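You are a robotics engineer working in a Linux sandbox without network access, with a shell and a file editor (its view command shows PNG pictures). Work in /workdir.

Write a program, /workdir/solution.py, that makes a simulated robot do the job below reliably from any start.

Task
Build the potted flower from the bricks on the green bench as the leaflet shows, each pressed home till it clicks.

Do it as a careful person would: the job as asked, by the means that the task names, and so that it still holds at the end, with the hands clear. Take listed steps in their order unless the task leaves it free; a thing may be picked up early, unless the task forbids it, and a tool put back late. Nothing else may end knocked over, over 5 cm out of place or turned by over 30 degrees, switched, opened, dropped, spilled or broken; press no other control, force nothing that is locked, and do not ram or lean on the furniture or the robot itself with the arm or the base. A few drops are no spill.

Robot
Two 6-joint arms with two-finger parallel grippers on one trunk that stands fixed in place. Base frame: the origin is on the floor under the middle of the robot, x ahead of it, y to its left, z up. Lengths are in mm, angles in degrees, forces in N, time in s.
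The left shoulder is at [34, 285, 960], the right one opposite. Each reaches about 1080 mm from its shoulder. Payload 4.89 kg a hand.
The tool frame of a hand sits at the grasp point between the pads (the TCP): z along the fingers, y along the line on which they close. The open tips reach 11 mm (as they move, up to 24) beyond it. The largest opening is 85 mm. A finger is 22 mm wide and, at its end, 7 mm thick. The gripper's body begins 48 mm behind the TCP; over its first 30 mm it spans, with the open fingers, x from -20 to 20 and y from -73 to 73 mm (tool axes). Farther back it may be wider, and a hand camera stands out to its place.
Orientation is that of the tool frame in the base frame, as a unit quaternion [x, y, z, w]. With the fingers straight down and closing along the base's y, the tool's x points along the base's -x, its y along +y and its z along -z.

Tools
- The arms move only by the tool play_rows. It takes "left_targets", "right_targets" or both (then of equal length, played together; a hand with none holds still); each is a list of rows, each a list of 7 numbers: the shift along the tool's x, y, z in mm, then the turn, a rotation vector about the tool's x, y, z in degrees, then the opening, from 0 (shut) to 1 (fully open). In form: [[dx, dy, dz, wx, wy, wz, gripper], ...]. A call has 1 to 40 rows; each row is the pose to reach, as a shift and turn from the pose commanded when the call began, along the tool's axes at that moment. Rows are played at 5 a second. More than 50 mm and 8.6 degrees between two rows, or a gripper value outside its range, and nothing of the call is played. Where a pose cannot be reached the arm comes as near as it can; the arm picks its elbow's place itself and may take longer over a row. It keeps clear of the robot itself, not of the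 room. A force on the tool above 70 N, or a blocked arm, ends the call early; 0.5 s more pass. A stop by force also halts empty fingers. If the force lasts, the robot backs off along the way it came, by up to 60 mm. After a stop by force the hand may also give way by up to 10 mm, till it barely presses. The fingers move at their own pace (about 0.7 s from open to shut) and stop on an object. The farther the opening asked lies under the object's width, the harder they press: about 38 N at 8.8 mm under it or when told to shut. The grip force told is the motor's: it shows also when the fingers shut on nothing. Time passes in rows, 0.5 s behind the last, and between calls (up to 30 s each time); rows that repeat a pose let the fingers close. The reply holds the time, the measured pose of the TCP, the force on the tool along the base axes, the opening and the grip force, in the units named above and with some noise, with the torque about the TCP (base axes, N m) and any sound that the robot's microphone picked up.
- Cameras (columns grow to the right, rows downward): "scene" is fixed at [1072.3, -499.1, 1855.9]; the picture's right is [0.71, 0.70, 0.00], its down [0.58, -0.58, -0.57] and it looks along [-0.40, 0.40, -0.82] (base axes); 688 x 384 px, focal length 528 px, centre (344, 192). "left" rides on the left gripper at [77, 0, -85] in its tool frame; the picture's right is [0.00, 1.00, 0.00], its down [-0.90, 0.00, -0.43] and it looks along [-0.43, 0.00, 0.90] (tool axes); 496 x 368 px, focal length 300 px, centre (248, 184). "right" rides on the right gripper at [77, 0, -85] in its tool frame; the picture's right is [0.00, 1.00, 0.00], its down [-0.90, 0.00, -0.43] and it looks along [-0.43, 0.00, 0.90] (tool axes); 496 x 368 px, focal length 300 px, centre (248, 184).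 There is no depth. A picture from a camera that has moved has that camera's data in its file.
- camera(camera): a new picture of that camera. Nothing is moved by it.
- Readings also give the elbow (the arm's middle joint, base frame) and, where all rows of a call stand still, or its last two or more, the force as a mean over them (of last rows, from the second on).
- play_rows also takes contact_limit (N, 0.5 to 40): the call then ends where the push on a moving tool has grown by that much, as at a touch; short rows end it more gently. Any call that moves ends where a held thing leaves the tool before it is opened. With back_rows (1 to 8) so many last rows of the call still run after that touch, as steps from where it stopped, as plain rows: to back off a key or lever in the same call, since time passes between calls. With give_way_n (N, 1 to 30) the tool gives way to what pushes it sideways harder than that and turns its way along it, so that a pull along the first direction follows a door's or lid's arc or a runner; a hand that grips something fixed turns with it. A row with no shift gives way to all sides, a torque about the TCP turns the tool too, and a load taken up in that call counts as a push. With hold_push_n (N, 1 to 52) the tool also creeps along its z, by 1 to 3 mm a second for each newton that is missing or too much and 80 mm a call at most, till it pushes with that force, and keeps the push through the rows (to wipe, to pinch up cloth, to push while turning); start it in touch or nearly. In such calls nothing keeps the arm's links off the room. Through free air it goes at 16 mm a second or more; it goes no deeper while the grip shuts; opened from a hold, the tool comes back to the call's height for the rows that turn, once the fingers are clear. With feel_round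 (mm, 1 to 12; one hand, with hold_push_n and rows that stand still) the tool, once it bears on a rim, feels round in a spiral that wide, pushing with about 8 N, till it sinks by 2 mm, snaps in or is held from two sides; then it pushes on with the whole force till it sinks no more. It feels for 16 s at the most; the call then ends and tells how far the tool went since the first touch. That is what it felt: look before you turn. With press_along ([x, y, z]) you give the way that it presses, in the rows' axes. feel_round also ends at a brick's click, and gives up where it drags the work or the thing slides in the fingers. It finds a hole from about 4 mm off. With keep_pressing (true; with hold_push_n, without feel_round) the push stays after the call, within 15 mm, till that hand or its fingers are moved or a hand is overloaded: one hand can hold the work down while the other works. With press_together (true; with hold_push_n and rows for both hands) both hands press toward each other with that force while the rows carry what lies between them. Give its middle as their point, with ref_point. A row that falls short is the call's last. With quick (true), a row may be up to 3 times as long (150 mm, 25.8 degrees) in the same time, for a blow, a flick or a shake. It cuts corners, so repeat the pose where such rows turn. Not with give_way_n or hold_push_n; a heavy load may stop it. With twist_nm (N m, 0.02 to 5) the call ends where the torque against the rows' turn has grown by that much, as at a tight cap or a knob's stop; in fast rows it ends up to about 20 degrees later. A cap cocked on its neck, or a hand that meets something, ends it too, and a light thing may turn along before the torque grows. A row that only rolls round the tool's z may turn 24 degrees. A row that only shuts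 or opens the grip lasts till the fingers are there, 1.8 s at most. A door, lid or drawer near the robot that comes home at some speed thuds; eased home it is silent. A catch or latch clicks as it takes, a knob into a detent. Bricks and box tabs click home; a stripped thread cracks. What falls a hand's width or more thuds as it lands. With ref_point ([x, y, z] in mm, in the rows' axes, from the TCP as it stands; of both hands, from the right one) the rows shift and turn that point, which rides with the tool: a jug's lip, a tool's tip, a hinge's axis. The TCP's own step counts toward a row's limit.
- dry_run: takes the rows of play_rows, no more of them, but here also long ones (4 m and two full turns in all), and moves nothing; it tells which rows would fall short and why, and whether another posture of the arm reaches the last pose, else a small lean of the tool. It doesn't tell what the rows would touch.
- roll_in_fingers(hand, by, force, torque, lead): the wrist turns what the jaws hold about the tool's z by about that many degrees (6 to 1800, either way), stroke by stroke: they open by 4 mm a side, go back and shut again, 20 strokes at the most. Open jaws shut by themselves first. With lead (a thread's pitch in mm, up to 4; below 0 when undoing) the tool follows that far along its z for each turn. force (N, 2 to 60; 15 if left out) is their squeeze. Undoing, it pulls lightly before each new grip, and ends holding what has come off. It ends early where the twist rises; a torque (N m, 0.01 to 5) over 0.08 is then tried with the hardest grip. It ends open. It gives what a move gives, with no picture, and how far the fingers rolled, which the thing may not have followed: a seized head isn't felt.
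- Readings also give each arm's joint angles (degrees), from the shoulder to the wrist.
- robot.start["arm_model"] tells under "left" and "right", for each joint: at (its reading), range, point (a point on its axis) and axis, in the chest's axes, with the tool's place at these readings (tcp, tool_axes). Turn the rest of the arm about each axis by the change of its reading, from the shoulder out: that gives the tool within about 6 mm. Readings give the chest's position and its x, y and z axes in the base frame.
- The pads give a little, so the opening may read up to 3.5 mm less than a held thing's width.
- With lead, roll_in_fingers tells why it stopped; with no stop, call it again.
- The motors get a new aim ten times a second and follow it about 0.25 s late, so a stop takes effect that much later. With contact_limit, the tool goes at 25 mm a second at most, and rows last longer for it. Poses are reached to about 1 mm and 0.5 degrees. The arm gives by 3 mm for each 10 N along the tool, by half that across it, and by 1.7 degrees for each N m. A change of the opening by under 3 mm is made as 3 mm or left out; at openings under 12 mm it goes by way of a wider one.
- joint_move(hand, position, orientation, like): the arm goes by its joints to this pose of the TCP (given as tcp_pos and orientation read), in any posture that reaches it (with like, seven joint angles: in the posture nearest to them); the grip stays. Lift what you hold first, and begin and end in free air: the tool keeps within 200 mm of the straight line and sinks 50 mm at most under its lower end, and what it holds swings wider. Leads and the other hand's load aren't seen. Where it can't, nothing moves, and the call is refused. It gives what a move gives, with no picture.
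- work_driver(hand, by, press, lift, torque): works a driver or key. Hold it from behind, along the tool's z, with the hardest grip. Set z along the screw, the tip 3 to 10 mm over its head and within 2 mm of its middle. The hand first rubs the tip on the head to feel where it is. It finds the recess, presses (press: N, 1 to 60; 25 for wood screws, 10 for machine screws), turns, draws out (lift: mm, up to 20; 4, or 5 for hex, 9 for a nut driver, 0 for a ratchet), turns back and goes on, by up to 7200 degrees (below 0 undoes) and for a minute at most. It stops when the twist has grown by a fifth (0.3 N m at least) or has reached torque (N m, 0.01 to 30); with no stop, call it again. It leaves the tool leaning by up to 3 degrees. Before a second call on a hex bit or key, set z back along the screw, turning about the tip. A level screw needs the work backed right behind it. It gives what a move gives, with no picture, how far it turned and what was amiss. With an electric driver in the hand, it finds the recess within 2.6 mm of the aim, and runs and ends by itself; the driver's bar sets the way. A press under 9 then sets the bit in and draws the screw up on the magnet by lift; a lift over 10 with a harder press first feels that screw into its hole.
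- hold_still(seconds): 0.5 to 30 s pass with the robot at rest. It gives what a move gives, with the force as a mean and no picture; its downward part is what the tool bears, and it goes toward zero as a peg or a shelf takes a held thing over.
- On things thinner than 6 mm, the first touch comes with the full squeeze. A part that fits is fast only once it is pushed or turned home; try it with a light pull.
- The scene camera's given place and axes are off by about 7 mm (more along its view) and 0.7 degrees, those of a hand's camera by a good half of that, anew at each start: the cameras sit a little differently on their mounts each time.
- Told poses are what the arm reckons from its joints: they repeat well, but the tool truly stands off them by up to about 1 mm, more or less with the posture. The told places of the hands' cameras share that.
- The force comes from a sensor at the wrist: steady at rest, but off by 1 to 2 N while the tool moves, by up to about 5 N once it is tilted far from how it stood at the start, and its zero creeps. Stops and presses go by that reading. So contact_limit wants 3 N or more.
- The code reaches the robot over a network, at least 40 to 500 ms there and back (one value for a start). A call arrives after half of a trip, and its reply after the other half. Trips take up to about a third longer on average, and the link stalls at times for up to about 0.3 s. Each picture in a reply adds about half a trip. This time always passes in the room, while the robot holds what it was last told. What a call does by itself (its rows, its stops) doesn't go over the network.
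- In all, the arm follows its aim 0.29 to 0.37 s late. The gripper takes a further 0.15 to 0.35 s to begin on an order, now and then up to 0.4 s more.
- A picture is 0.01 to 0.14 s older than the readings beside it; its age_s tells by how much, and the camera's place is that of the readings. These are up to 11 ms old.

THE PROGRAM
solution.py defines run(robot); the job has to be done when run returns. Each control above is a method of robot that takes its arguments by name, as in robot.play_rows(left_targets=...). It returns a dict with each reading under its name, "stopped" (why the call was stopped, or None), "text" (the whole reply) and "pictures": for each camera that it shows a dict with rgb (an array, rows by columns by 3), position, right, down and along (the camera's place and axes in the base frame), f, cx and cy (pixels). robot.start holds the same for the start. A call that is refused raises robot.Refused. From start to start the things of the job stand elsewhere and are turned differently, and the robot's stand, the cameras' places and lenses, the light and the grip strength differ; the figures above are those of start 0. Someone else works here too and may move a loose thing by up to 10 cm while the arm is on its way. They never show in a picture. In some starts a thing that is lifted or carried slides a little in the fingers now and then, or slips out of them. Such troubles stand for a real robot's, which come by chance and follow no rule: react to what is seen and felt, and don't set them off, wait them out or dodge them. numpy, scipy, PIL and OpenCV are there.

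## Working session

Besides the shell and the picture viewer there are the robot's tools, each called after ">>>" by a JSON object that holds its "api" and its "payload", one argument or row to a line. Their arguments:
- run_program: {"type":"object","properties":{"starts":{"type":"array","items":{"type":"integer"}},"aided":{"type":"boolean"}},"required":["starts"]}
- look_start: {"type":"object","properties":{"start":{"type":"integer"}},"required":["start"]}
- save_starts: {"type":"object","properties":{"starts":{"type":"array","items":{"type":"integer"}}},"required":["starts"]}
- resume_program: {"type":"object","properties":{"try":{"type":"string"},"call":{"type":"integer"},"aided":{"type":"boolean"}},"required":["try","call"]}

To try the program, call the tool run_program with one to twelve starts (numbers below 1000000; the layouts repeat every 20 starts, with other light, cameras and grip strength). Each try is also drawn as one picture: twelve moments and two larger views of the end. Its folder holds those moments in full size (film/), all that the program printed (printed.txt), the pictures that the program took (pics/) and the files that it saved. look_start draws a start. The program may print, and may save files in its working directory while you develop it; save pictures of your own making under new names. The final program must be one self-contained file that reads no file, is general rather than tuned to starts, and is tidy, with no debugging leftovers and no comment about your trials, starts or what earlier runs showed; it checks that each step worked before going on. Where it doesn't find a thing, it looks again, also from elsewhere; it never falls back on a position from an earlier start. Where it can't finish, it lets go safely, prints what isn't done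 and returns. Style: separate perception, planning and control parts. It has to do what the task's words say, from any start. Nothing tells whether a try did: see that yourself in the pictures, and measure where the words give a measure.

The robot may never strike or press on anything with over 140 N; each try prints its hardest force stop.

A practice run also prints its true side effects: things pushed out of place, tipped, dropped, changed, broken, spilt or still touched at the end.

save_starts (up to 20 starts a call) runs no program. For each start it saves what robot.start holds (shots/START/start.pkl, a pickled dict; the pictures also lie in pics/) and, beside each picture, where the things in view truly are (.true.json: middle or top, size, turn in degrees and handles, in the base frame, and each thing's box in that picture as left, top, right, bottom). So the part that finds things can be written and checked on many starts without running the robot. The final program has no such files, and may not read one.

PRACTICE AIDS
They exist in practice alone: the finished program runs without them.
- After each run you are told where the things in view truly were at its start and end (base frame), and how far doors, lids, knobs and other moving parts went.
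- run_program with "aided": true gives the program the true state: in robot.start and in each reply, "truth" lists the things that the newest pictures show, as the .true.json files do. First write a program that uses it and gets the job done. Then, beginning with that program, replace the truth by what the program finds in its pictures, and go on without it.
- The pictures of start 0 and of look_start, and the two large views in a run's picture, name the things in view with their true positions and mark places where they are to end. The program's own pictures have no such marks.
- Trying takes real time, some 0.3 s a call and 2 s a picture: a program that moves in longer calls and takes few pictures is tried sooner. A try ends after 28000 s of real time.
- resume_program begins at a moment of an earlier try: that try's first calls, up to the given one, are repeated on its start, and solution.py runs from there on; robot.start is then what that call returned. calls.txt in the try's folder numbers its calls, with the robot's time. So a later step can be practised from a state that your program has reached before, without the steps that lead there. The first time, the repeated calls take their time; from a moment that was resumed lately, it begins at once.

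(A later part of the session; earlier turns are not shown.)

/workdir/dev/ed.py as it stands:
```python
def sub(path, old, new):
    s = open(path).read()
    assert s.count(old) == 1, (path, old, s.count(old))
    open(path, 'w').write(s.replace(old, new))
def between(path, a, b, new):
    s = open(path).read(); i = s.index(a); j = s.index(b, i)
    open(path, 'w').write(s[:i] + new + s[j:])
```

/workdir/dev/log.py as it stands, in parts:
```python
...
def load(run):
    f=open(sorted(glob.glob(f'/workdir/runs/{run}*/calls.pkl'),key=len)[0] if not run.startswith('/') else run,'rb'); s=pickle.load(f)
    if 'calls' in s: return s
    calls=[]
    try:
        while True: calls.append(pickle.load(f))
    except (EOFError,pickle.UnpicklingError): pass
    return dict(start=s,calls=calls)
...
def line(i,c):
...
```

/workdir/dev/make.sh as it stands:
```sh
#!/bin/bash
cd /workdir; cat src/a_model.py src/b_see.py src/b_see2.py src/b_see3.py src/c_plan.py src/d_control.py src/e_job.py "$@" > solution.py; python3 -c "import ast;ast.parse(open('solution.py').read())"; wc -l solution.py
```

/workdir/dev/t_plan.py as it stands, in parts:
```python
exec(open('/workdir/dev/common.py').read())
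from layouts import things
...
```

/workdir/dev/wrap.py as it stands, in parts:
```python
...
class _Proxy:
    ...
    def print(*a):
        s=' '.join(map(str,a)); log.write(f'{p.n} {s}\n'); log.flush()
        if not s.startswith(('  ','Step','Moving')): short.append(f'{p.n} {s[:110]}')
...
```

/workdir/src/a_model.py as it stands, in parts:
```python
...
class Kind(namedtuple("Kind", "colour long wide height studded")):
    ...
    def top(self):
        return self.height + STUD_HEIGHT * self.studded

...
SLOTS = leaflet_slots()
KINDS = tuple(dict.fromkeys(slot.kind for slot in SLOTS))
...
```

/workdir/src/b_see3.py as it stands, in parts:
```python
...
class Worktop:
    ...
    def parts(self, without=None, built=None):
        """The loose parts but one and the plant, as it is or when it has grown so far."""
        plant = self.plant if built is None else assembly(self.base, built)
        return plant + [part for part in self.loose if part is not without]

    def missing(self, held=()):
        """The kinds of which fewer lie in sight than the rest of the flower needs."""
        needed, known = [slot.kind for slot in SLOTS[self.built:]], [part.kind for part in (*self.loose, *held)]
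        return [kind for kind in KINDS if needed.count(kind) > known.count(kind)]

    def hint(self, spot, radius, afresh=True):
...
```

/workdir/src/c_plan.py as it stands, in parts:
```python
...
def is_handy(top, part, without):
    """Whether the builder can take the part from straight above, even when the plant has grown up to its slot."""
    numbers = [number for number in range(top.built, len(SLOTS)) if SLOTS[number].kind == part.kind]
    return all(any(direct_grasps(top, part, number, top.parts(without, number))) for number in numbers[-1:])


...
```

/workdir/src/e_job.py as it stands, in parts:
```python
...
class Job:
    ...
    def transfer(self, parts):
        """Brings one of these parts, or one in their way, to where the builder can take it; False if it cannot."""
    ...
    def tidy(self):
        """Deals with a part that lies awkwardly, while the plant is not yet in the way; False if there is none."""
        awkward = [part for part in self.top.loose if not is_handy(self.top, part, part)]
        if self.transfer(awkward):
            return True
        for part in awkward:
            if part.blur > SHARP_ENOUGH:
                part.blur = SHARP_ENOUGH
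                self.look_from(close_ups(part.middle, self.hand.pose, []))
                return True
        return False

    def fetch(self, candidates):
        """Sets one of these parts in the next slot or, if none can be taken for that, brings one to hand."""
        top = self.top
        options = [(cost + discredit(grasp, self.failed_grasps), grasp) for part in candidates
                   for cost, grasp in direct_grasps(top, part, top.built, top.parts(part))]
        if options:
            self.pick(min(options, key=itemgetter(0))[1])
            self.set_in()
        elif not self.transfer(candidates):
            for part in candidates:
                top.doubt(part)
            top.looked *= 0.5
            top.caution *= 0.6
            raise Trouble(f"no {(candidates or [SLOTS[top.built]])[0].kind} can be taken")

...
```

```bash
cd /workdir && cat > /tmp/e2.py <<'EOF'
import sys; sys.path.insert(0,'/workdir/dev')
from ed import *
sub('src/b_see3.py','''    def missing(self, held=()):
        """The kinds of which fewer lie in sight than the rest of the flower needs."""
        needed, known = [slot.kind for slot in SLOTS[self.built:]], [part.kind for part in (*self.loose, *held)]
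        return [kind for kind in KINDS if needed.count(kind) > known.count(kind)]
''','''    def short_of(self, parts):
        """The kinds of which the rest of the flower needs more than are among these parts."""
        needed, given = [slot.kind for slot in SLOTS[self.built:]], [part.kind for part in parts]
        return [kind for kind in KINDS if needed.count(kind) > given.count(kind)]

    def missing(self, held=()):
        return self.short_of([*self.loose, *held])
''')
sub('src/e_job.py','''        awkward = [part for part in self.top.loose if not is_handy(self.top, part, part)]
        if self.transfer(awkward):
''','''        top = self.top
        handy = [part for part in top.loose if is_handy(top, part, part)]
        awkward = [part for part in top.loose if part not in handy and part.kind in top.short_of(handy)]
        if self.transfer(awkward):
''')
EOF
python3 /tmp/e2.py; grep -n "class Part" -A22 src/a_model.py; dev/make.sh dev/wrap.py
```

```text
236:class Part:
237-    """`blur` tells how coarse the picture was in which it was found, in mm for each pixel."""
238-
239-    kind: Kind
240-    pose: np.ndarray
241-    blur: float = 1.0
242-
243-    @property
244-    def middle(self):
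245-        return carry(self.pose, (0, 0, self.kind.height / 2))
246-
247-    @property
248-    def upright(self):
249-        return self.pose[2, 2] > 0.99
250-
251-    @cached_property
252-    def box(self):
253-        """Its bounds with the studs, as (pose of the middle, half sizes)."""
254-        half = np.append(self.kind.size[:2], self.kind.top) / 2
255-        return self.pose @ pose((0, 0, half[2])), half
256-
257-    @property
258-    def lowest(self):
2538 solution.py
```

```bash
cd /workdir && sed -n 234,236p src/a_model.py
```

```text
@dataclass(eq=False)
class Part:
```

>>> {"api": "run_program", "payload": {
  "starts": [60,61,62,63,64,65,66,67,68,69,70,73]
}}

```text
start 60: the program ran to its end; ended at 1122 s after 510 calls; force stops 0; side effects: none; picture: runs/025_start60/film.png
truly, at the start (base frame, mm): blue base plate middle [598.0, -29.0, 745.0], turned 171.0 degrees; orange two-by-four brick middle [569.0, 161.0, 752.0], turned -108.0 degrees; orange two-by-four brick middle [248.0, 155.0, 752.0], turned -85.0 degrees; orange two-by-four brick middle [636.0, 95.0, 752.0], turned 97.0 degrees; orange two-by-four brick middle [468.0, -115.0, 752.0], turned 131.0 degrees; black two-by-four building plate middle [650.0, -147.0, 745.0], turned 79.0 degrees; black two-by-four building plate middle [371.0, -128.0, 745.0], turned -107.0 degrees; green two-by-two brick middle [358.0, -36.0, 752.0], turned 169.0 degrees; green two-by-six building plate middle [320.0, 111.0, 745.0], turned 61.0 degrees; green two-by-two brick middle [485.0, 57.0, 752.0], turned -179.0 degrees; red two-by-four brick middle [739.0, -33.0, 752.0], turned -75.0 degrees; yellow two-by-two brick middle [464.0, 0.0, 752.0], turned -8.0 degrees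; red two-by-two brick middle [404.0, 107.0, 752.0], turned 178.0 degrees; red two-by-two brick middle [773.0, 81.0, 752.0], turned -105.0 degrees; red two-by-four brick middle [707.0, 124.0, 752.0], turned 77.0 degrees; white two-by-two building tile middle [783.0, -138.0, 743.0], turned -135.0 degrees
truly, at the end (base frame, mm): blue base plate middle [596.0, -33.0, 745.0], turned 171.0 degrees; orange two-by-four brick middle [580.0, -30.0, 777.0], turned -99.0 degrees; orange two-by-four brick middle [594.0, -48.0, 758.0], turned 171.0 degrees; orange two-by-four brick middle [612.0, -35.0, 777.0], turned 81.0 degrees; orange two-by-four brick middle [599.0, -17.0, 758.0], turned 171.0 degrees; black two-by-four building plate middle [594.0, -48.0, 790.0], turned 171.0 degrees; black two-by-four building plate middle [599.0, -17.0, 790.0], turned -9.0 degrees; green two-by-two brick middle [596.0, -33.0, 803.0], turned 171.0 degrees; green two-by-six building plate middle [596.0, -33.0, 816.0], turned -9.0 degrees; green two-by-two brick middle [597.0, -33.0, 829.0], turned 171.0 degrees; red two-by-four brick middle [597.0, -33.0, 886.0], turned 171.0 degrees; yellow two-by-two brick middle [597.0, -33.0, 867.0], turned -9.0 degrees; red two-by-two brick middle [565.0, -28.0, 867.0], turned 81.0 degrees; red two-by-two brick middle [629.0, -38.0, 867.0], turned 171.0 degrees; red two-by-four brick middle [597.0, -33.0, 848.0], turned -9.0 degrees; white two-by-two building tile middle [597.0, -33.0, 897.0], turned 171.0 degrees
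73 Trouble: the orange 2x4 brick has slid in the fingers.
190 Trouble: the black 2x4 plate met something above its slot.
191 The black 2x4 plate has slipped out of the fingers.
509 The potted flower is built.
4 notes, 510 calls, 94 pics, cpu 122s, real 1958s, rss 214MB

start 61: the program ran to its end; ended at 1184 s after 558 calls; force stops 0; side effects: none; picture: runs/025_start61/film.png
truly, at the start (base frame, mm): blue base plate middle [606.0, -26.0, 745.0], turned 2.0 degrees; orange two-by-four brick middle [661.0, 191.0, 752.0], turned -63.0 degrees; orange two-by-four brick middle [366.0, 16.0, 752.0], turned 173.0 degrees; orange two-by-four brick middle [481.0, 131.0, 752.0], turned -134.0 degrees; orange two-by-four brick middle [451.0, 31.0, 752.0], turned -90.0 degrees; black two-by-four building plate middle [855.0, 61.0, 745.0], turned -2.0 degrees; black two-by-four building plate middle [506.0, 235.0, 745.0], turned -52.0 degrees; green two-by-two brick middle [472.0, -39.0, 752.0], turned 49.0 degrees; green two-by-six building plate middle [341.0, 132.0, 745.0], turned 117.0 degrees; green two-by-two brick middle [723.0, 103.0, 752.0], turned 172.0 degrees; red two-by-four brick middle [782.0, 256.0, 752.0], turned -52.0 degrees; yellow two-by-two brick middle [728.0, 31.0, 752.0], turned 146.0 degrees; red two-by-two brick middle [671.0, 93.0, 752.0], turned -83.0 degrees; red two-by-two brick middle [874.0, 206.0, 752.0], turned 27.0 degrees; red two-by-four brick middle [949.0, 231.0, 752.0], turned 49.0 degrees; white two-by-two building tile middle [696.0, -54.0, 743.0], turned -62.0 degrees
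truly, at the end (base frame, mm): blue base plate middle [557.0, -14.0, 745.0], turned 3.0 degrees; orange two-by-four brick middle [556.0, 2.0, 758.0], turned 3.0 degrees; orange two-by-four brick middle [573.0, -13.0, 777.0], turned 93.0 degrees; orange two-by-four brick middle [558.0, -30.0, 758.0], turned -177.0 degrees; black two-by-four building plate middle [558.0, -30.0, 790.0], turned 3.0 degrees; green two-by-two brick middle [557.0, -14.0, 803.0], turned 3.0 degrees; green two-by-six building plate middle [557.0, -14.0, 816.0], turned 3.0 degrees; green two-by-two brick middle [557.0, -14.0, 829.0], turned -177.0 degrees; red two-by-four brick middle [558.0, -14.0, 886.0], turned 3.0 degrees; yellow two-by-two brick middle [557.0, -14.0, 867.0], turned 93.0 degrees; red two-by-two brick middle [589.0, -12.0, 867.0], turned -87.0 degrees; red two-by-two brick middle [526.0, -15.0, 867.0], turned 3.0 degrees; red two-by-four brick middle [557.0, -14.0, 848.0], turned 3.0 degrees; white two-by-two building tile middle [558.0, -14.0, 897.0], turned -87.0 degrees
541 A joint may have sprung, so the flower gets a last press from the top.
557 The potted flower is built.
2 notes, 558 calls, 99 pics, cpu 102s, real 1971s, rss 215MB

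start 62: the program ran to its end; ended at 938 s after 473 calls; force stops 0; side effects: none; picture: runs/025_start62/film.png
truly, at the start (base frame, mm): blue base plate middle [627.0, 77.0, 745.0], turned -82.0 degrees; orange two-by-four brick middle [953.0, 219.0, 752.0], turned 71.0 degrees; orange two-by-four brick middle [421.0, -34.0, 752.0], turned -176.0 degrees; orange two-by-four brick middle [786.0, 39.0, 752.0], turned -49.0 degrees; orange two-by-four brick middle [779.0, -54.0, 752.0], turned -38.0 degrees; black two-by-four building plate middle [779.0, 217.0, 745.0], turned 73.0 degrees; black two-by-four building plate middle [588.0, 205.0, 745.0], turned -114.0 degrees; green two-by-two brick middle [519.0, 243.0, 752.0], turned -75.0 degrees; green two-by-six building plate middle [537.0, -12.0, 745.0], turned -93.0 degrees; green two-by-two brick middle [974.0, 134.0, 752.0], turned 12.0 degrees; red two-by-four brick middle [888.0, 68.0, 752.0], turned 166.0 degrees; yellow two-by-two brick middle [742.0, 129.0, 752.0], turned 111.0 degrees; red two-by-two brick middle [440.0, 112.0, 752.0], turned -73.0 degrees; red two-by-two brick middle [702.0, 213.0, 752.0], turned -30.0 degrees; red two-by-four brick middle [1050.0, -37.0, 752.0], turned -159.0 degrees; white two-by-two building tile middle [908.0, 129.0, 743.0], turned -86.0 degrees
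truly, at the end (base frame, mm): blue base plate middle [629.0, 74.0, 745.0], turned -82.0 degrees; orange two-by-four brick middle [632.0, 58.0, 758.0], turned 8.0 degrees; orange two-by-four brick middle [627.0, 90.0, 758.0], turned 8.0 degrees; orange two-by-four brick middle [645.0, 76.0, 777.0], turned -82.0 degrees; black two-by-four building plate middle [632.0, 58.0, 790.0], turned -172.0 degrees; black two-by-four building plate middle [627.0, 90.0, 790.0], turned 8.0 degrees; green two-by-two brick middle [630.0, 74.0, 829.0], turned -82.0 degrees; green two-by-six building plate middle [630.0, 74.0, 816.0], turned -172.0 degrees; red two-by-four brick middle [630.0, 74.0, 848.0], turned -172.0 degrees; red two-by-two brick middle [662.0, 78.0, 867.0], turned -172.0 degrees; red two-by-four brick middle [630.0, 74.0, 886.0], turned -172.0 degrees; white two-by-two building tile middle [631.0, 74.0, 897.0], turned -172.0 degrees
472 The potted flower is built.
1 notes, 473 calls, 82 pics, cpu 75s, real 1732s, rss 212MB

start 63: the program ran to its end; ended at 1113 s after 505 calls; force stops 0; side effects: none; picture: runs/025_start63/film.png
truly, at the start (base frame, mm): blue base plate middle [472.0, -32.0, 745.0], turned -87.0 degrees; orange two-by-four brick middle [370.0, 157.0, 752.0], turned -15.0 degrees; orange two-by-four brick middle [440.0, -151.0, 752.0], turned -158.0 degrees; orange two-by-four brick middle [812.0, -124.0, 752.0], turned 142.0 degrees; orange two-by-four brick middle [328.0, -100.0, 752.0], turned -87.0 degrees; black two-by-four building plate middle [883.0, 68.0, 745.0], turned -154.0 degrees; black two-by-four building plate middle [684.0, -84.0, 745.0], turned -167.0 degrees; green two-by-two brick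 middle [235.0, -2.0, 752.0], turned -89.0 degrees; green two-by-six building plate middle [361.0, 27.0, 745.0], turned 62.0 degrees; green two-by-two brick middle [549.0, 89.0, 752.0], turned 29.0 degrees; red two-by-four brick middle [583.0, -106.0, 752.0], turned 72.0 degrees; yellow two-by-two brick middle [648.0, 108.0, 752.0], turned 17.0 degrees; red two-by-two brick middle [241.0, -92.0, 752.0], turned -53.0 degrees; red two-by-two brick middle [487.0, 108.0, 752.0], turned 138.0 degrees; red two-by-four brick middle [788.0, -32.0, 752.0], turned -88.0 degrees; white two-by-two building tile middle [625.0, -17.0, 743.0], turned 136.0 degrees
truly, at the end (base frame, mm): orange two-by-four brick middle [471.0, -16.0, 758.0], turned -177.0 degrees; black two-by-four building plate middle [471.0, -16.0, 790.0], turned -177.0 degrees; black two-by-four building plate middle [472.0, -48.0, 790.0], turned -177.0 degrees; green two-by-two brick middle [471.0, -32.0, 803.0], turned 3.0 degrees; red two-by-four brick middle [472.0, -32.0, 848.0], turned 3.0 degrees; yellow two-by-two brick middle [472.0, -32.0, 867.0], turned 3.0 degrees; red two-by-four brick middle [472.0, -32.0, 886.0], turned -177.0 degrees; white two-by-two building tile middle [472.0, -32.0, 897.0], turned 93.0 degrees
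178 Trouble: the orange 2x4 brick met something above its slot.
458 Trouble: the right arm was stopped in row 9 (right hand): the held thing left the tool.
459 The red 2x4 brick has slipped out of the fingers.
504 The potted flower is built.
5 notes, 505 calls, 87 pics, cpu 88s, real 1854s, rss 212MB

start 64: the program ran to its end; ended at 1023 s after 500 calls; force stops 0; side effects: none; picture: runs/025_start64/film.png
truly, at the start (base frame, mm): blue base plate middle [501.0, 75.0, 745.0], turned 172.0 degrees; orange two-by-four brick middle [534.0, -38.0, 752.0], turned 165.0 degrees; orange two-by-four brick middle [316.0, -181.0, 752.0], turned -178.0 degrees; orange two-by-four brick middle [615.0, -143.0, 752.0], turned -5.0 degrees; orange two-by-four brick middle [333.0, -45.0, 752.0], turned -147.0 degrees; black two-by-four building plate middle [760.0, 84.0, 745.0], turned 151.0 degrees; black two-by-four building plate middle [628.0, 56.0, 745.0], turned 63.0 degrees; green two-by-two brick middle [636.0, -25.0, 752.0], turned 166.0 degrees; green two-by-six building plate middle [376.0, 61.0, 745.0], turned 62.0 degrees; green two-by-two brick middle [435.0, -29.0, 752.0], turned -151.0 degrees; red two-by-four brick middle [742.0, -16.0, 752.0], turned -123.0 degrees; yellow two-by-two brick middle [525.0, -145.0, 752.0], turned 55.0 degrees; red two-by-two brick middle [269.0, -109.0, 752.0], turned 9.0 degrees; red two-by-two brick middle [771.0, 186.0, 752.0], turned -109.0 degrees; red two-by-four brick middle [872.0, -1.0, 752.0], turned -9.0 degrees; white two-by-two building tile middle [880.0, 127.0, 743.0], turned -79.0 degrees
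truly, at the end (base frame, mm): blue base plate middle [501.0, 78.0, 745.0], turned 170.0 degrees; orange two-by-four brick middle [485.0, 80.0, 758.0], turned 80.0 degrees; orange two-by-four brick middle [504.0, 93.0, 777.0], turned 170.0 degrees; orange two-by-four brick middle [498.0, 62.0, 777.0], turned -10.0 degrees; orange two-by-four brick middle [517.0, 75.0, 758.0], turned -100.0 degrees; black two-by-four building plate middle [517.0, 75.0, 790.0], turned 80.0 degrees; black two-by-four building plate middle [485.0, 80.0, 790.0], turned 80.0 degrees; green two-by-two brick middle [501.0, 78.0, 829.0], turned 170.0 degrees; green two-by-six building plate middle [501.0, 78.0, 816.0], turned 80.0 degrees; green two-by-two brick middle [501.0, 78.0, 803.0], turned -100.0 degrees; red two-by-four brick middle [501.0, 78.0, 848.0], turned -100.0 degrees; yellow two-by-two brick middle [502.0, 78.0, 867.0], turned 80.0 degrees; red two-by-two brick middle [507.0, 109.0, 867.0], turned -10.0 degrees; red two-by-two brick middle [496.0, 46.0, 867.0], turned -100.0 degrees; red two-by-four brick middle [502.0, 78.0, 886.0], turned 80.0 degrees; white two-by-two building tile middle [502.0, 78.0, 897.0], turned -10.0 degrees
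483 A joint may have sprung, so the flower gets a last press from the top.
499 The potted flower is built.
2 notes, 500 calls, 71 pics, cpu 54s, real 1761s, rss 211MB

start 65: the program ran to its end; ended at 1097 s after 439 calls; force stops 0; side effects: none; picture: runs/025_start65/film.png
truly, at the start (base frame, mm): blue base plate middle [643.0, -93.0, 745.0], turned 73.0 degrees; orange two-by-four brick middle [641.0, 204.0, 752.0], turned 7.0 degrees; orange two-by-four brick middle [572.0, 20.0, 752.0], turned 40.0 degrees; orange two-by-four brick middle [858.0, -97.0, 752.0], turned 86.0 degrees; orange two-by-four brick middle [527.0, 207.0, 752.0], turned 1.0 degrees; black two-by-four building plate middle [762.0, -99.0, 745.0], turned -110.0 degrees; black two-by-four building plate middle [412.0, 148.0, 745.0], turned 51.0 degrees; green two-by-two brick middle [794.0, 111.0, 752.0], turned 21.0 degrees; green two-by-six building plate middle [616.0, 133.0, 745.0], turned -14.0 degrees; green two-by-two brick middle [951.0, -99.0, 752.0], turned 110.0 degrees; red two-by-four brick middle [855.0, -14.0, 752.0], turned 177.0 degrees; yellow two-by-two brick middle [483.0, 55.0, 752.0], turned -82.0 degrees; red two-by-two brick middle [408.0, 15.0, 752.0], turned 121.0 degrees; red two-by-two brick middle [723.0, 68.0, 752.0], turned -21.0 degrees; red two-by-four brick middle [918.0, 126.0, 752.0], turned 102.0 degrees; white two-by-two building tile middle [1003.0, 63.0, 743.0], turned 138.0 degrees
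truly, at the end (base frame, mm): blue base plate middle [644.0, -95.0, 745.0], turned 75.0 degrees; orange two-by-four brick middle [639.0, -111.0, 777.0], turned -15.0 degrees; orange two-by-four brick middle [659.0, -99.0, 758.0], turned 75.0 degrees; orange two-by-four brick middle [628.0, -91.0, 758.0], turned 75.0 degrees; orange two-by-four brick middle [648.0, -80.0, 777.0], turned -15.0 degrees; black two-by-four building plate middle [659.0, -99.0, 790.0], turned -105.0 degrees; green two-by-two brick middle [644.0, -95.0, 829.0], turned -15.0 degrees; green two-by-six building plate middle [644.0, -95.0, 816.0], turned 75.0 degrees; green two-by-two brick middle [644.0, -95.0, 803.0], turned 165.0 degrees; red two-by-four brick middle [644.0, -95.0, 886.0], turned -105.0 degrees; yellow two-by-two brick middle [644.0, -95.0, 867.0], turned -105.0 degrees; red two-by-two brick middle [636.0, -126.0, 867.0], turned 165.0 degrees; red two-by-two brick middle [653.0, -64.0, 867.0], turned -15.0 degrees; red two-by-four brick middle [644.0, -95.0, 848.0], turned 75.0 degrees; white two-by-two building tile middle [644.0, -95.0, 897.0], turned -105.0 degrees
438 The potted flower is built.
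1 notes, 439 calls, 73 pics, cpu 90s, real 1807s, rss 212MB

start 66: the program ran to its end; ended at 895 s after 456 calls; force stops 0; side effects: none; picture: runs/025_start66/film.png
truly, at the start (base frame, mm): blue base plate middle [711.0, -85.0, 745.0], turned -171.0 degrees; orange two-by-four brick middle [909.0, 6.0, 752.0], turned -101.0 degrees; orange two-by-four brick middle [741.0, -216.0, 752.0], turned 170.0 degrees; orange two-by-four brick middle [554.0, -105.0, 752.0], turned -18.0 degrees; orange two-by-four brick middle [401.0, -93.0, 752.0], turned 154.0 degrees; black two-by-four building plate middle [532.0, -188.0, 745.0], turned 151.0 degrees; black two-by-four building plate middle [717.0, 40.0, 745.0], turned 80.0 degrees; green two-by-two brick middle [519.0, -14.0, 752.0], turned -5.0 degrees; green two-by-six building plate middle [668.0, 112.0, 745.0], turned -7.0 degrees; green two-by-two brick middle [923.0, 83.0, 752.0], turned -147.0 degrees; red two-by-four brick middle [1019.0, -176.0, 752.0], turned -95.0 degrees; yellow two-by-two brick middle [501.0, 87.0, 752.0], turned 130.0 degrees; red two-by-two brick middle [589.0, -36.0, 752.0], turned 95.0 degrees; red two-by-two brick middle [791.0, 74.0, 752.0], turned 13.0 degrees; red two-by-four brick middle [637.0, 43.0, 752.0], turned -18.0 degrees; white two-by-two building tile middle [810.0, -80.0, 743.0], turned 87.0 degrees
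truly, at the end (base frame, mm): blue base plate middle [713.0, -86.0, 745.0], turned -171.0 degrees; orange two-by-four brick middle [715.0, -102.0, 758.0], turned -171.0 degrees; orange two-by-four brick middle [729.0, -83.0, 777.0], turned -81.0 degrees; orange two-by-four brick middle [710.0, -70.0, 758.0], turned -171.0 degrees; black two-by-four building plate middle [715.0, -102.0, 790.0], turned -171.0 degrees; black two-by-four building plate middle [710.0, -70.0, 790.0], turned -171.0 degrees; green two-by-two brick middle [713.0, -86.0, 803.0], turned -81.0 degrees; green two-by-six building plate middle [713.0, -86.0, 816.0], turned 9.0 degrees; green two-by-two brick middle [713.0, -86.0, 829.0], turned -171.0 degrees; red two-by-four brick middle [713.0, -86.0, 886.0], turned -171.0 degrees; yellow two-by-two brick middle [713.0, -86.0, 867.0], turned 99.0 degrees; red two-by-two brick middle [745.0, -81.0, 867.0], turned 99.0 degrees; red two-by-two brick middle [682.0, -91.0, 867.0], turned 9.0 degrees; red two-by-four brick middle [713.0, -86.0, 848.0], turned 9.0 degrees; white two-by-two building tile middle [714.0, -86.0, 897.0], turned 9.0 degrees
455 The potted flower is built.
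1 notes, 456 calls, 84 pics, cpu 74s, real 1623s, rss 214MB

start 67: the program ran to its end; ended at 944 s after 483 calls; force stops 0; side effects: none; picture: runs/025_start67/film.png
truly, at the start (base frame, mm): blue base plate middle [584.0, -98.0, 745.0], turned -89.0 degrees; orange two-by-four brick middle [668.0, 64.0, 752.0], turned 85.0 degrees; orange two-by-four brick middle [416.0, -63.0, 752.0], turned 170.0 degrees; orange two-by-four brick middle [698.0, -84.0, 752.0], turned -150.0 degrees; orange two-by-four brick middle [334.0, 28.0, 752.0], turned 117.0 degrees; black two-by-four building plate middle [481.0, 13.0, 745.0], turned -87.0 degrees; black two-by-four building plate middle [396.0, -142.0, 745.0], turned 131.0 degrees; green two-by-two brick middle [420.0, -6.0, 752.0], turned 160.0 degrees; green two-by-six building plate middle [533.0, 148.0, 745.0], turned -171.0 degrees; green two-by-two brick middle [492.0, -163.0, 752.0], turned -141.0 degrees; red two-by-four brick middle [959.0, -115.0, 752.0], turned 12.0 degrees; yellow two-by-two brick middle [296.0, 109.0, 752.0], turned 136.0 degrees; red two-by-two brick middle [402.0, 99.0, 752.0], turned -27.0 degrees; red two-by-two brick middle [917.0, 91.0, 752.0], turned 69.0 degrees; red two-by-four brick middle [779.0, -61.0, 752.0], turned 87.0 degrees; white two-by-two building tile middle [608.0, 22.0, 743.0], turned 38.0 degrees
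truly, at the end (base frame, mm): blue base plate middle [588.0, -100.0, 745.0], turned -90.0 degrees; orange two-by-four brick middle [572.0, -100.0, 777.0], turned 90.0 degrees; orange two-by-four brick middle [604.0, -100.0, 777.0], turned 90.0 degrees; orange two-by-four brick middle [588.0, -116.0, 758.0], turned 180.0 degrees; orange two-by-four brick middle [588.0, -84.0, 758.0], turned 180.0 degrees; black two-by-four building plate middle [588.0, -84.0, 790.0], turned 0.0 degrees; black two-by-four building plate middle [588.0, -116.0, 790.0], turned 180.0 degrees; green two-by-two brick middle [588.0, -100.0, 829.0], turned 90.0 degrees; green two-by-six building plate middle [588.0, -100.0, 816.0], turned 180.0 degrees; green two-by-two brick middle [588.0, -100.0, 803.0], turned 180.0 degrees; red two-by-four brick middle [589.0, -100.0, 848.0], turned 0.0 degrees; yellow two-by-two brick middle [589.0, -100.0, 867.0], turned 90.0 degrees; red two-by-two brick middle [557.0, -100.0, 867.0], turned -90.0 degrees; red two-by-two brick middle [621.0, -100.0, 867.0], turned 0.0 degrees; red two-by-four brick middle [589.0, -100.0, 886.0], turned 0.0 degrees; white two-by-two building tile middle [589.0, -100.0, 897.0], turned 0.0 degrees
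482 The potted flower is built.
1 notes, 483 calls, 74 pics, cpu 69s, real 1803s, rss 214MB

start 68: the program ran to its end; ended at 907 s after 446 calls; force stops 0; side effects: none; picture: runs/025_start68/film.png
truly, at the start (base frame, mm): blue base plate middle [516.0, -150.0, 745.0], turned -100.0 degrees; orange two-by-four brick middle [578.0, -38.0, 752.0], turned 175.0 degrees; orange two-by-four brick middle [270.0, 95.0, 752.0], turned -143.0 degrees; orange two-by-four brick middle [733.0, -22.0, 752.0], turned 135.0 degrees; orange two-by-four brick middle [253.0, -162.0, 752.0], turned 129.0 degrees; black two-by-four building plate middle [630.0, -126.0, 745.0], turned -3.0 degrees; black two-by-four building plate middle [289.0, -45.0, 745.0], turned 5.0 degrees; green two-by-two brick middle [454.0, 54.0, 752.0], turned 179.0 degrees; green two-by-six building plate middle [344.0, 60.0, 745.0], turned -94.0 degrees; green two-by-two brick middle [333.0, -114.0, 752.0], turned 42.0 degrees; red two-by-four brick middle [769.0, -119.0, 752.0], turned -141.0 degrees; yellow two-by-two brick middle [409.0, -54.0, 752.0], turned 172.0 degrees; red two-by-two brick middle [547.0, 66.0, 752.0], turned 24.0 degrees; red two-by-two brick middle [848.0, 22.0, 752.0], turned -100.0 degrees; red two-by-four brick middle [933.0, -30.0, 752.0], turned -150.0 degrees; white two-by-two building tile middle [648.0, -70.0, 743.0], turned 10.0 degrees
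truly, at the end (base frame, mm): blue base plate middle [517.0, -153.0, 745.0], turned -103.0 degrees; orange two-by-four brick middle [502.0, -149.0, 777.0], turned -103.0 degrees; orange two-by-four brick middle [514.0, -168.0, 758.0], turned 167.0 degrees; orange two-by-four brick middle [533.0, -156.0, 777.0], turned 77.0 degrees; orange two-by-four brick middle [521.0, -137.0, 758.0], turned 167.0 degrees; black two-by-four building plate middle [521.0, -137.0, 790.0], turned -13.0 degrees; black two-by-four building plate middle [514.0, -168.0, 790.0], turned -13.0 degrees; green two-by-two brick middle [517.0, -153.0, 829.0], turned 168.0 degrees; green two-by-six building plate middle [517.0, -153.0, 816.0], turned 167.0 degrees; green two-by-two brick middle [517.0, -153.0, 803.0], turned -13.0 degrees; red two-by-four brick middle [518.0, -153.0, 886.0], turned 167.0 degrees; yellow two-by-two brick middle [518.0, -153.0, 867.0], turned 167.0 degrees; red two-by-two brick middle [487.0, -146.0, 867.0], turned -13.0 degrees; red two-by-two brick middle [549.0, -160.0, 867.0], turned -103.0 degrees; red two-by-four brick middle [518.0, -153.0, 848.0], turned 167.0 degrees; white two-by-two building tile middle [518.0, -153.0, 897.0], turned -13.0 degrees
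90 Trouble: the orange 2x4 brick is not as it was.
96 Trouble: the red 2x2 brick is not as it was.
444 The potted flower is built.
3 notes, 446 calls, 91 pics, cpu 95s, real 1602s, rss 216MB

start 69: the program ran to its end; ended at 818 s after 408 calls; force stops 0; side effects: none; picture: runs/025_start69/film.png
truly, at the start (base frame, mm): blue base plate middle [484.0, -6.0, 745.0], turned 92.0 degrees; orange two-by-four brick middle [771.0, 136.0, 752.0], turned 179.0 degrees; orange two-by-four brick middle [341.0, 200.0, 752.0], turned -31.0 degrees; orange two-by-four brick middle [767.0, 41.0, 752.0], turned 89.0 degrees; orange two-by-four brick middle [371.0, -22.0, 752.0], turned 167.0 degrees; black two-by-four building plate middle [677.0, 93.0, 745.0], turned -61.0 degrees; black two-by-four building plate middle [692.0, 4.0, 745.0], turned -14.0 degrees; green two-by-two brick middle [457.0, 105.0, 752.0], turned -121.0 degrees; green two-by-six building plate middle [357.0, 122.0, 745.0], turned -7.0 degrees; green two-by-two brick middle [788.0, -105.0, 752.0], turned 144.0 degrees; red two-by-four brick middle [864.0, -39.0, 752.0], turned -147.0 degrees; yellow two-by-two brick middle [660.0, -75.0, 752.0], turned -96.0 degrees; red two-by-two brick middle [292.0, -1.0, 752.0], turned -56.0 degrees; red two-by-two brick middle [540.0, 106.0, 752.0], turned 121.0 degrees; red two-by-four brick middle [887.0, 160.0, 752.0], turned -52.0 degrees; white two-by-two building tile middle [597.0, -107.0, 743.0], turned 74.0 degrees
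truly, at the end (base frame, mm): blue base plate middle [487.0, -7.0, 745.0], turned 92.0 degrees; orange two-by-four brick middle [488.0, -23.0, 758.0], turned -178.0 degrees; orange two-by-four brick middle [486.0, 9.0, 758.0], turned 2.0 degrees; orange two-by-four brick middle [471.0, -8.0, 777.0], turned 92.0 degrees; orange two-by-four brick middle [503.0, -6.0, 777.0], turned 92.0 degrees; black two-by-four building plate middle [488.0, -23.0, 790.0], turned 2.0 degrees; black two-by-four building plate middle [486.0, 9.0, 790.0], turned 2.0 degrees; green two-by-two brick middle [487.0, -7.0, 803.0], turned -88.0 degrees; green two-by-six building plate middle [487.0, -7.0, 816.0], turned 2.0 degrees; green two-by-two brick middle [487.0, -7.0, 829.0], turned 92.0 degrees; red two-by-four brick middle [487.0, -7.0, 848.0], turned -178.0 degrees; yellow two-by-two brick middle [487.0, -7.0, 867.0], turned -88.0 degrees; red two-by-two brick middle [519.0, -6.0, 867.0], turned -88.0 degrees; red two-by-two brick middle [455.0, -8.0, 867.0], turned 92.0 degrees; red two-by-four brick middle [487.0, -7.0, 886.0], turned 2.0 degrees; white two-by-two building tile middle [488.0, -7.0, 897.0], turned 2.0 degrees
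406 The potted flower is built.
1 notes, 408 calls, 65 pics, cpu 62s, real 1459s, rss 213MB

start 70: the program ran to its end; ended at 1016 s after 527 calls; force stops 0; side effects: none; picture: runs/025_start70/film.png
truly, at the start (base frame, mm): blue base plate middle [612.0, 130.0, 745.0], turned -1.0 degrees; orange two-by-four brick middle [856.0, -91.0, 752.0], turned -110.0 degrees; orange two-by-four brick middle [450.0, -69.0, 752.0], turned 90.0 degrees; orange two-by-four brick middle [913.0, 170.0, 752.0], turned -178.0 degrees; orange two-by-four brick middle [441.0, 143.0, 752.0], turned -78.0 degrees; black two-by-four building plate middle [734.0, -109.0, 745.0], turned -180.0 degrees; black two-by-four building plate middle [510.0, 54.0, 745.0], turned -102.0 degrees; green two-by-two brick middle [736.0, -42.0, 752.0], turned -152.0 degrees; green two-by-six building plate middle [597.0, -59.0, 745.0], turned 128.0 degrees; green two-by-two brick middle [1006.0, 4.0, 752.0], turned 148.0 degrees; red two-by-four brick middle [712.0, 60.0, 752.0], turned 137.0 degrees; yellow two-by-two brick middle [504.0, 142.0, 752.0], turned -18.0 degrees; red two-by-two brick middle [512.0, -37.0, 752.0], turned -112.0 degrees; red two-by-two brick middle [671.0, -7.0, 752.0], turned 88.0 degrees; red two-by-four brick middle [1001.0, -129.0, 752.0], turned -22.0 degrees; white two-by-two building tile middle [842.0, 148.0, 743.0], turned -178.0 degrees
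truly, at the end (base frame, mm): blue base plate middle [613.0, 128.0, 745.0], turned -1.0 degrees; orange two-by-four brick middle [613.0, 144.0, 777.0], turned -1.0 degrees; orange two-by-four brick middle [629.0, 128.0, 758.0], turned -91.0 degrees; orange two-by-four brick middle [613.0, 112.0, 777.0], turned 179.0 degrees; black two-by-four building plate middle [629.0, 128.0, 790.0], turned -91.0 degrees; green two-by-two brick middle [613.0, 128.0, 803.0], turned 179.0 degrees; green two-by-six building plate middle [613.0, 128.0, 816.0], turned -91.0 degrees; green two-by-two brick middle [613.0, 128.0, 829.0], turned 179.0 degrees; red two-by-four brick middle [614.0, 128.0, 886.0], turned 89.0 degrees; yellow two-by-two brick middle [613.0, 128.0, 867.0], turned -1.0 degrees; red two-by-two brick middle [613.0, 96.0, 867.0], turned -91.0 degrees; red two-by-two brick middle [614.0, 160.0, 867.0], turned 179.0 degrees; red two-by-four brick middle [613.0, 128.0, 848.0], turned 89.0 degrees; white two-by-two building tile middle [614.0, 128.0, 897.0], turned -91.0 degrees
510 A joint may have sprung, so the flower gets a last press from the top.
526 The potted flower is built.
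2 notes, 527 calls, 75 pics, cpu 68s, real 1887s, rss 213MB

start 73: the program ran to its end; ended at 1029 s after 466 calls; force stops 0; side effects: none; picture: runs/025_start73/film.png
truly, at the start (base frame, mm): blue base plate middle [775.0, -49.0, 745.0], turned 12.0 degrees; orange two-by-four brick middle [836.0, 85.0, 752.0], turned 157.0 degrees; orange two-by-four brick middle [625.0, -168.0, 752.0], turned 20.0 degrees; orange two-by-four brick middle [837.0, -164.0, 752.0], turned -12.0 degrees; orange two-by-four brick middle [433.0, 149.0, 752.0], turned 82.0 degrees; black two-by-four building plate middle [1030.0, -165.0, 745.0], turned -161.0 degrees; black two-by-four building plate middle [585.0, -88.0, 745.0], turned 83.0 degrees; green two-by-two brick middle [649.0, 93.0, 752.0], turned 4.0 degrees; green two-by-six building plate middle [556.0, 71.0, 745.0], turned -52.0 degrees; green two-by-two brick middle [713.0, -152.0, 752.0], turned -28.0 degrees; red two-by-four brick middle [975.0, 121.0, 752.0], turned 178.0 degrees; yellow two-by-two brick middle [518.0, -204.0, 752.0], turned 100.0 degrees; red two-by-two brick middle [482.0, -123.0, 752.0], turned -40.0 degrees; red two-by-two brick middle [657.0, -8.0, 752.0], turned -42.0 degrees; red two-by-four brick middle [940.0, 33.0, 752.0], turned -175.0 degrees; white two-by-two building tile middle [709.0, 99.0, 743.0], turned 127.0 degrees
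truly, at the end (base frame, mm): blue base plate middle [778.0, -49.0, 745.0], turned 13.0 degrees; orange two-by-four brick middle [775.0, -34.0, 758.0], turned -167.0 degrees; orange two-by-four brick middle [782.0, -65.0, 758.0], turned 13.0 degrees; orange two-by-four brick middle [763.0, -53.0, 777.0], turned 103.0 degrees; orange two-by-four brick middle [794.0, -45.0, 777.0], turned 103.0 degrees; black two-by-four building plate middle [782.0, -65.0, 790.0], turned -167.0 degrees; green two-by-two brick middle [779.0, -49.0, 803.0], turned 13.0 degrees; green two-by-six building plate middle [779.0, -49.0, 816.0], turned -167.0 degrees; green two-by-two brick middle [779.0, -49.0, 829.0], turned -77.0 degrees; red two-by-four brick middle [779.0, -49.0, 848.0], turned -167.0 degrees; yellow two-by-two brick middle [779.0, -49.0, 867.0], turned 103.0 degrees; red two-by-two brick middle [810.0, -41.0, 867.0], turned -76.0 degrees; red two-by-two brick middle [748.0, -56.0, 867.0], turned -77.0 degrees; red two-by-four brick middle [779.0, -49.0, 886.0], turned -167.0 degrees; white two-by-two building tile middle [780.0, -49.0, 897.0], turned 103.0 degrees
228 Trouble: the fingers did not close on the black 2x4 plate.
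464 The potted flower is built.
2 notes, 466 calls, 95 pics, cpu 95s, real 1845s, rss 238MB
```

```bash
cd /workdir; cp -r src src_bak_1115; python3 dev/audit.py 025; python3 - <<'EOF'
import sys; sys.path.insert(0,'dev')
from log import *
for r in ('025_start61','025_start64','025_start70','023_start42','025_start63'):
    L=load(r); print(r)
    for i,c in enumerate(L['calls']):
        h=str(c[2].get('heard') or '')
        if h and h!='click':
            for j in (i-1,i,i+1): print('  ',line(j,L['calls'][j]))
            print()
EOF
grep -v "touch\|first\|confirm" runs/025_start61/log.txt | tail -60
```

```text
025_start60 lat -2 -4 -2 -4 -3 -2 -2 -1 -2 -2 -4 -4 -3 -3 -3 -2 -2 -1 -3 -2 -3 -1 tilt  [] noclick 4 tips 4 slid 1 moves 1  
025_start61 lat -2 -2 -7 -5 -6 -1 -5 1 -4 0 -4 -3 -3 -2 -3 0 -2 -2 -3 -4 -3 0 -2 -1 tilt  [(457, 'pop')] noclick 2 tips 7 slid 3 moves 5  
025_start62 lat -2 -7 -5 -3 -7 -3 -3 -3 -2 -2 -1 -2 0 -3 -1 tilt  [] noclick 0 tips 0 slid 0 moves 7  
025_start63 lat -2 -4 -5 -6 0 -3 -2 -5 -1 -2 -5 -6 -3 -3 -2 -3 -3 -2 -1 -4 -2 tilt  [(457, 'thud')] noclick 0 tips 6 slid 2 moves 5  
025_start64 lat -2 -3 -3 -2 -4 -2 -3 -7 -6 -4 0 -6 -4 -6 -4 -2 -2 -3 -2 -2 1 -3 -2 -1 -2 tilt  [(125, 'pop')] noclick 2 tips 8 slid 2 moves 3  
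025_start65 lat -2 -4 -4 -4 -1 -5 -2 -5 -4 -4 -3 -2 -4 -3 0 -2 1 -4 0 tilt  [] noclick 0 tips 3 slid 0 moves 3  
025_start66 lat -6 -2 -4 -4 -4 -2 -3 -3 -1 -5 -3 -2 0 -3 2 1 -1 -1 0 tilt  [] noclick 4 tips 0 slid 0 moves 4  
025_start67 lat -3 -3 -5 -6 -4 0 -5 -4 -6 0 -5 1 -5 -2 0 -1 -2 -1 -2 1 -1 -3 -4 -1 tilt  [] noclick 2 tips 8 slid 4 moves 2  
025_start68 lat -5 -5 -5 -5 -4 -3 -2 -2 -2 -2 -2 -1 1 -3 -2 tilt  [] noclick 0 tips 0 slid 0 moves 4  
025_start69 lat -6 -5 -1 -7 -3 -3 -3 -2 -2 -2 -2 -2 -3 -1 1 -3 -2 tilt  [] noclick 2 tips 1 slid 0 moves 2  
025_start70 lat -3 -4 -7 -3 -6 -7 -3 0 -5 -5 -3 0 -6 -5 -6 -3 -4 -2 -3 -1 -3 -3 -3 -3 1 -3 -3 -2 -3 tilt  [(428, 'pop')] noclick 0 tips 13 slid 3 moves 4  
025_start73 lat -4 -6 -5 -3 -7 -5 -3 -3 -5 -2 0 -2 -1 -2 0 tilt  [] noclick 0 tips 0 slid 0 moves 4  
025_start61
   456 t984 play r n6 g0 {'hold_push_n': 1} p[526.6 -15.8 885.4] (3, 0) F[0.1 0.1 0.6] w31.5  
   457 t986 play r n3 g44  p[526.5 -15.7 885.4] (3, 0) F[-0.1 -0.1  0.4] w43.7 pop 
   458 t989 play r n6 g44  p[526.2 -16.  939.8] (3, 0) F[ 1.4 -0.3  1.1] w43.7  

025_start64
   124 t286 play r n10 g76 {'contact_limit': 5.0} p[534.6 -39.3 764.2] (75, 0) F[ 0.  -0.7  0. ] w76.3  
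   125 t289 play r n3 g0  p[534.6 -39.4 764.3] (75, 0) F[-0.2 -0.4  0.1] w63.6 pop 
   126 t290 play r n5 g0  p[534.6 -39.5 794.7] (75, 0) F[-0.3 -0.5 -0.9] w63.6  

   156 t349 play r n6 g0 {'hold_push_n': 14} p[498.   60.1 799.6] (-9, 0) F[ 1.1 -1.6 13.1] w31.7  
   157 t351 play r n6 g0 {'hold_push_n': 21} p[498.   60.1 796.6] (-9, 0) F[-0.6 -3.  20. ] w31.7 click, click 
   158 t353 play r n6 g0 {'hold_push_n': 30} p[498.2  60.2 794.1] (-9, 0) F[-2.5 -4.3 27.4] w31.7  

025_start70
   427 camera right
   428 t828 play r n3 g0  p[612.7  97.6 893.4] (89, 0) F[ 1.  -0.1 -1.1] w31.5 pop 
   429 camera right

023_start42
   435 t983 play r n4 g0 {'contact_limit': 4} p[630.6  76.3 868. ] (8, 0) F[-0.2  0.1 -0.8] w31.5  stopped in row 4 (right hand): the force on the tool changed by as muc
   436 t985 play r n6 g0 {'hold_push_n': 8} p[630.6  76.2 865.4] (8, 0) F[0.  1.1 8.3] w31.5 click, pop 
   437 t987 play r n6 g0 {'hold_push_n': 14} p[630.6  76.3 865.3] (8, 0) F[-0.9  0.2 14. ] w31.5 click 

025_start63
   456 t1009 play r n5 g0  p[787.6 -32.6 799.6] (-268, 0) F[ 0.6  0.6 -0.1] w31.6  
   457 t1012 play r n20 g0  p[697.5  -9.5 882.1] (56, 0) F[ 0.7 -0.3  0.1] w0.0 thud stopped in row 9 (right hand): the held thing left the tool; the comma
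   458 t1014 hold r n1 g0 {'seconds': 1.0} p[697.5  -9.6 882. ] (56, 0) F[ 1.1 -0.1  0. ] w0.0  

25    bench [555.  90. 740.] [739.7]
28    bench [660.   0. 740.] [739.6 739.7]
62 Moving the green 2x6 plate to where it is easier to take.
62    1.0 right (15, 0, 0, 0) [341. 131. 743.] [-0.  0.  1.] [362. 115. 766.] [-64.  15.]
85 Moving the black 2x4 plate to where it is easier to take.
85    1.0 right (15, 0, 0, 0) [854.  61. 743.] [0. 0. 1.] [805.  30. 766.] [-182.   15.]
100 Moving the red 2x2 brick to where it is easier to take.
100    2.0 right (-30, 0, 0, 0) [874. 206. 749.] [-0.  0.  1.] [830. -33. 766.] [ 15. -30.]
113 Moving the red 2x4 brick to where it is easier to take.
113    2.2 right (-30, 0, 0, 0) [780. 255. 749.] [-0. -0.  1.] [594. 145. 762.] [ 41. -30.]
127 Moving the red 2x4 brick to where it is easier to take.
127    5.0 left (15, 0, 0, 0) [948. 230. 749.] [-0.  0.  1.] [583. 235. 769.] [-109.   15.]
161    end -1.8 [-0.3]
164 Step 2: the orange 2x4 brick is pressed home.
185    end -2.3 []
190    end -2.0 []
193    stick [0.86 0.24 0.87]
205    fingertips 0.2 [-0.]
208 Step 2: the orange 2x4 brick is pressed home.
226    end -2.0 [-2.6]
229 Step 3: the orange 2x4 brick is pressed home.
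254    slid -7.2 []
265    fingertips 0.0 [-0.2]
268 Step 3: the orange 2x4 brick is pressed home.
288    slid -12.2 []
299    fingertips 1.0 [0.1]
302 Step 4: the black 2x4 plate is pressed home.
322    slid -11.0 []
333    fingertips 1.1 [-0.4]
336 Step 4: the black 2x4 plate is pressed home.
356    end -0.6 [0.5]
359 Step 5: the green 2x2 brick is pressed home.
379    end -0.0 [0.3]
382 Step 6: the green 2x6 plate is pressed home.
399    end 0.3 [-0.5]
402 Step 7: the green 2x2 brick is pressed home.
419    end 0.1 [0.1]
422 Step 8: the red 2x4 brick is pressed home.
439    end -0.5 [-0.5]
442 Step 9: the yellow 2x2 brick is pressed home.
457    end 0.2 [0.1]
460 Step 9: the red 2x2 brick is pressed home.
476    end -0.7 [-0.8]
479 Step 9: the red 2x2 brick is pressed home.
497    end -2.1 [3.2]
502    end -2.2 [3.2]
505    stick [0.79 0.43 0.78]
517    fingertips 0.4 [0.1]
520 Step 10: the red 2x4 brick is pressed home.
538    end -1.0 [-1.1]
541 Step 11: the white 2x2 tile is pressed home.
541 A joint may have sprung, so the flower gets a last press from the top.
548    fingertips -0.0 []
555    fingertips 0.1 []
557 The potted flower is built.
```

```bash
cd /workdir && cat > dev/clicks.py <<'EOF'
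import sys,glob,re
for d in sorted(r for a in sys.argv[1:] for r in glob.glob(f'/workdir/runs/{a}_*')):
    acc=[];out=[];n=0
    for l in open(d+'/log.txt'):
        m=re.match(r'(\d+)\s+(end|fingertips|slid) (\S+) \[(.*)\]',l)
        if m: acc.append((m[1],m[2],float(m[3]),[float(x) for x in m[4].split()]))
        if ' Step ' in l:
            n+=1
            if not any(c<1.8 for a in acc for c in a[3]): out.append((l.strip(),acc))
            elif not acc[-1][3]: out.append(('early',l.strip()[:40],acc))
            acc=[]
    print(d[-11:],n); [print('    ',o) for o in out]
EOF
python3 dev/clicks.py 023 024 025
```

```text
023_start40 15
023_start41 15
     ('early', '255 Step 4: the black 2x4 plate is press', [('225', 'slid', -7.2, [-7.5]), ('236', 'fingertips', 0.1, []), ('244', 'fingertips', 0.2, []), ('252', 'fingertips', -0.0, [])])
     ('early', '306 Step 4: the black 2x4 plate is press', [('276', 'slid', -6.3, [-6.1]), ('287', 'fingertips', -0.0, []), ('295', 'fingertips', 0.2, []), ('303', 'fingertips', -0.1, [])])
023_start42 15
     ('early', '236 Step 3: the orange 2x4 brick is pres', [('206', 'slid', -8.3, [-8.3]), ('217', 'fingertips', -0.2, []), ('225', 'fingertips', 0.2, []), ('233', 'fingertips', 0.1, [])])
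     ('early', '293 Step 3: the orange 2x4 brick is pres', [('263', 'slid', -12.8, [-13.0]), ('274', 'fingertips', 0.1, []), ('282', 'fingertips', 0.2, []), ('290', 'fingertips', 0.0, [])])
     ('early', '540 Step 10: the red 2x4 brick is presse', [('518', 'slid', -8.4, [-8.5]), ('529', 'fingertips', 0.4, []), ('537', 'fingertips', 0.1, [])])
023_start43 15
023_start45 15
023_start47 15
023_start49 15
     ('119 Step 2: the orange 2x4 brick is pressed home.', [('80', 'end', 2.8, [2.5]), ('85', 'end', 2.6, [2.5]), ('100', 'fingertips', -0.1, []), ('108', 'fingertips', -0.1, []), ('116', 'fingertips', -0.1, [])])
023_start53 15
     ('early', '289 Step 3: the orange 2x4 brick is pres', [('259', 'slid', -16.6, [-16.9]), ('270', 'fingertips', 0.0, []), ('278', 'fingertips', 0.1, []), ('286', 'fingertips', 0.0, [])])
     ('early', '550 Step 10: the red 2x4 brick is presse', [('528', 'slid', -8.5, [-8.5]), ('539', 'fingertips', 0.1, []), ('547', 'fingertips', 0.2, [])])
023_start56 15
023_start59 15
     ('early', '293 Step 3: the orange 2x4 brick is pres', [('263', 'slid', -8.2, [-8.4]), ('274', 'fingertips', 0.1, []), ('282', 'fingertips', 0.0, []), ('290', 'fingertips', -0.1, [])])
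024_start44 15
024_start46 15
024_start48 15
024_start50 15
024_start51 15
024_start52 15
024_start54 15
024_start55 15
     ('early', '250 Step 3: the orange 2x4 brick is pres', [('220', 'slid', -7.9, [-7.8]), ('231', 'fingertips', -0.1, []), ('239', 'fingertips', -0.3, []), ('247', 'fingertips', 0.1, [])])
     ('early', '333 Step 4: the black 2x4 plate is press', [('303', 'slid', -8.8, [-8.8]), ('314', 'fingertips', 0.1, []), ('322', 'fingertips', 0.3, []), ('330', 'fingertips', 0.0, [])])
024_start57 15
     ('early', '205 Step 4: the black 2x4 plate is press', [('175', 'slid', -8.7, [-8.9]), ('186', 'fingertips', -0.2, []), ('194', 'fingertips', -0.2, []), ('202', 'fingertips', -0.3, [])])
     ('early', '257 Step 4: the black 2x4 plate is press', [('227', 'slid', -10.3, [-0.8]), ('238', 'fingertips', -0.1, []), ('246', 'fingertips', -0.1, []), ('254', 'fingertips', -0.2, [])])
024_start58 15
025_start60 15
     ('early', '256 Step 4: the black 2x4 plate is press', [('226', 'slid', -5.8, [-6.0]), ('237', 'fingertips', 0.1, []), ('245', 'fingertips', 0.1, []), ('253', 'fingertips', -0.0, [])])
025_start61 15
025_start62 15
025_start63 15
     ('early', '263 Step 4: the black 2x4 plate is press', [('233', 'slid', -6.4, [-6.6]), ('244', 'fingertips', 0.1, []), ('252', 'fingertips', 0.1, []), ('260', 'fingertips', -0.1, [])])
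     ('early', '313 Step 4: the black 2x4 plate is press', [('283', 'slid', -7.5, [-7.7]), ('294', 'fingertips', -0.0, []), ('302', 'fingertips', -0.0, []), ('310', 'fingertips', -0.2, [])])
025_start64 15
     ('early', '240 Step 4: the black 2x4 plate is press', [('210', 'slid', -8.8, [-8.9]), ('221', 'fingertips', -0.1, []), ('229', 'fingertips', 0.0, []), ('237', 'fingertips', -0.1, [])])
     ('early', '289 Step 4: the black 2x4 plate is press', [('259', 'slid', -7.7, [-0.1]), ('270', 'fingertips', 0.0, []), ('278', 'fingertips', -0.2, []), ('286', 'fingertips', -0.1, [])])
025_start65 15
     ('134 Step 2: the orange 2x4 brick is pressed home.', [('95', 'end', 2.8, [2.6]), ('100', 'end', 2.7, [2.6]), ('115', 'fingertips', -0.1, []), ('123', 'fingertips', -0.2, []), ('131', 'fingertips', -0.0, [])])
025_start66 15
025_start67 15
     ('early', '206 Step 3: the orange 2x4 brick is pres', [('176', 'slid', -8.7, [-8.9]), ('187', 'fingertips', -0.3, []), ('195', 'fingertips', 0.0, []), ('203', 'fingertips', -0.2, [])])
     ('early', '460 Step 10: the red 2x4 brick is presse', [('438', 'slid', -8.6, [-8.7]), ('449', 'fingertips', -0.3, []), ('457', 'fingertips', -0.2, [])])
025_start68 15
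025_start69 15
025_start70 15
     ('early', '203 Step 3: the orange 2x4 brick is pres', [('173', 'slid', -9.1, [-9.3]), ('184', 'fingertips', 0.0, []), ('192', 'fingertips', -0.1, []), ('200', 'fingertips', 0.0, [])])
     ('early', '253 Step 4: the black 2x4 plate is press', [('223', 'slid', -10.5, [-10.6]), ('234', 'fingertips', -0.1, []), ('242', 'fingertips', 0.2, []), ('250', 'fingertips', 0.2, [])])
     ('early', '303 Step 4: the black 2x4 plate is press', [('273', 'slid', -8.1, [-8.6]), ('284', 'fingertips', 0.2, []), ('292', 'fingertips', 0.2, []), ('300', 'fingertips', 0.1, [])])
     ('449 Step 9: the red 2x2 brick is pressed home.', [('424', 'end', 2.4, [2.5]), ('427', 'end', 2.4, [2.5]), ('440', 'fingertips', 0.1, []), ('446', 'fingertips', -0.1, [])])
025_start73 15
```

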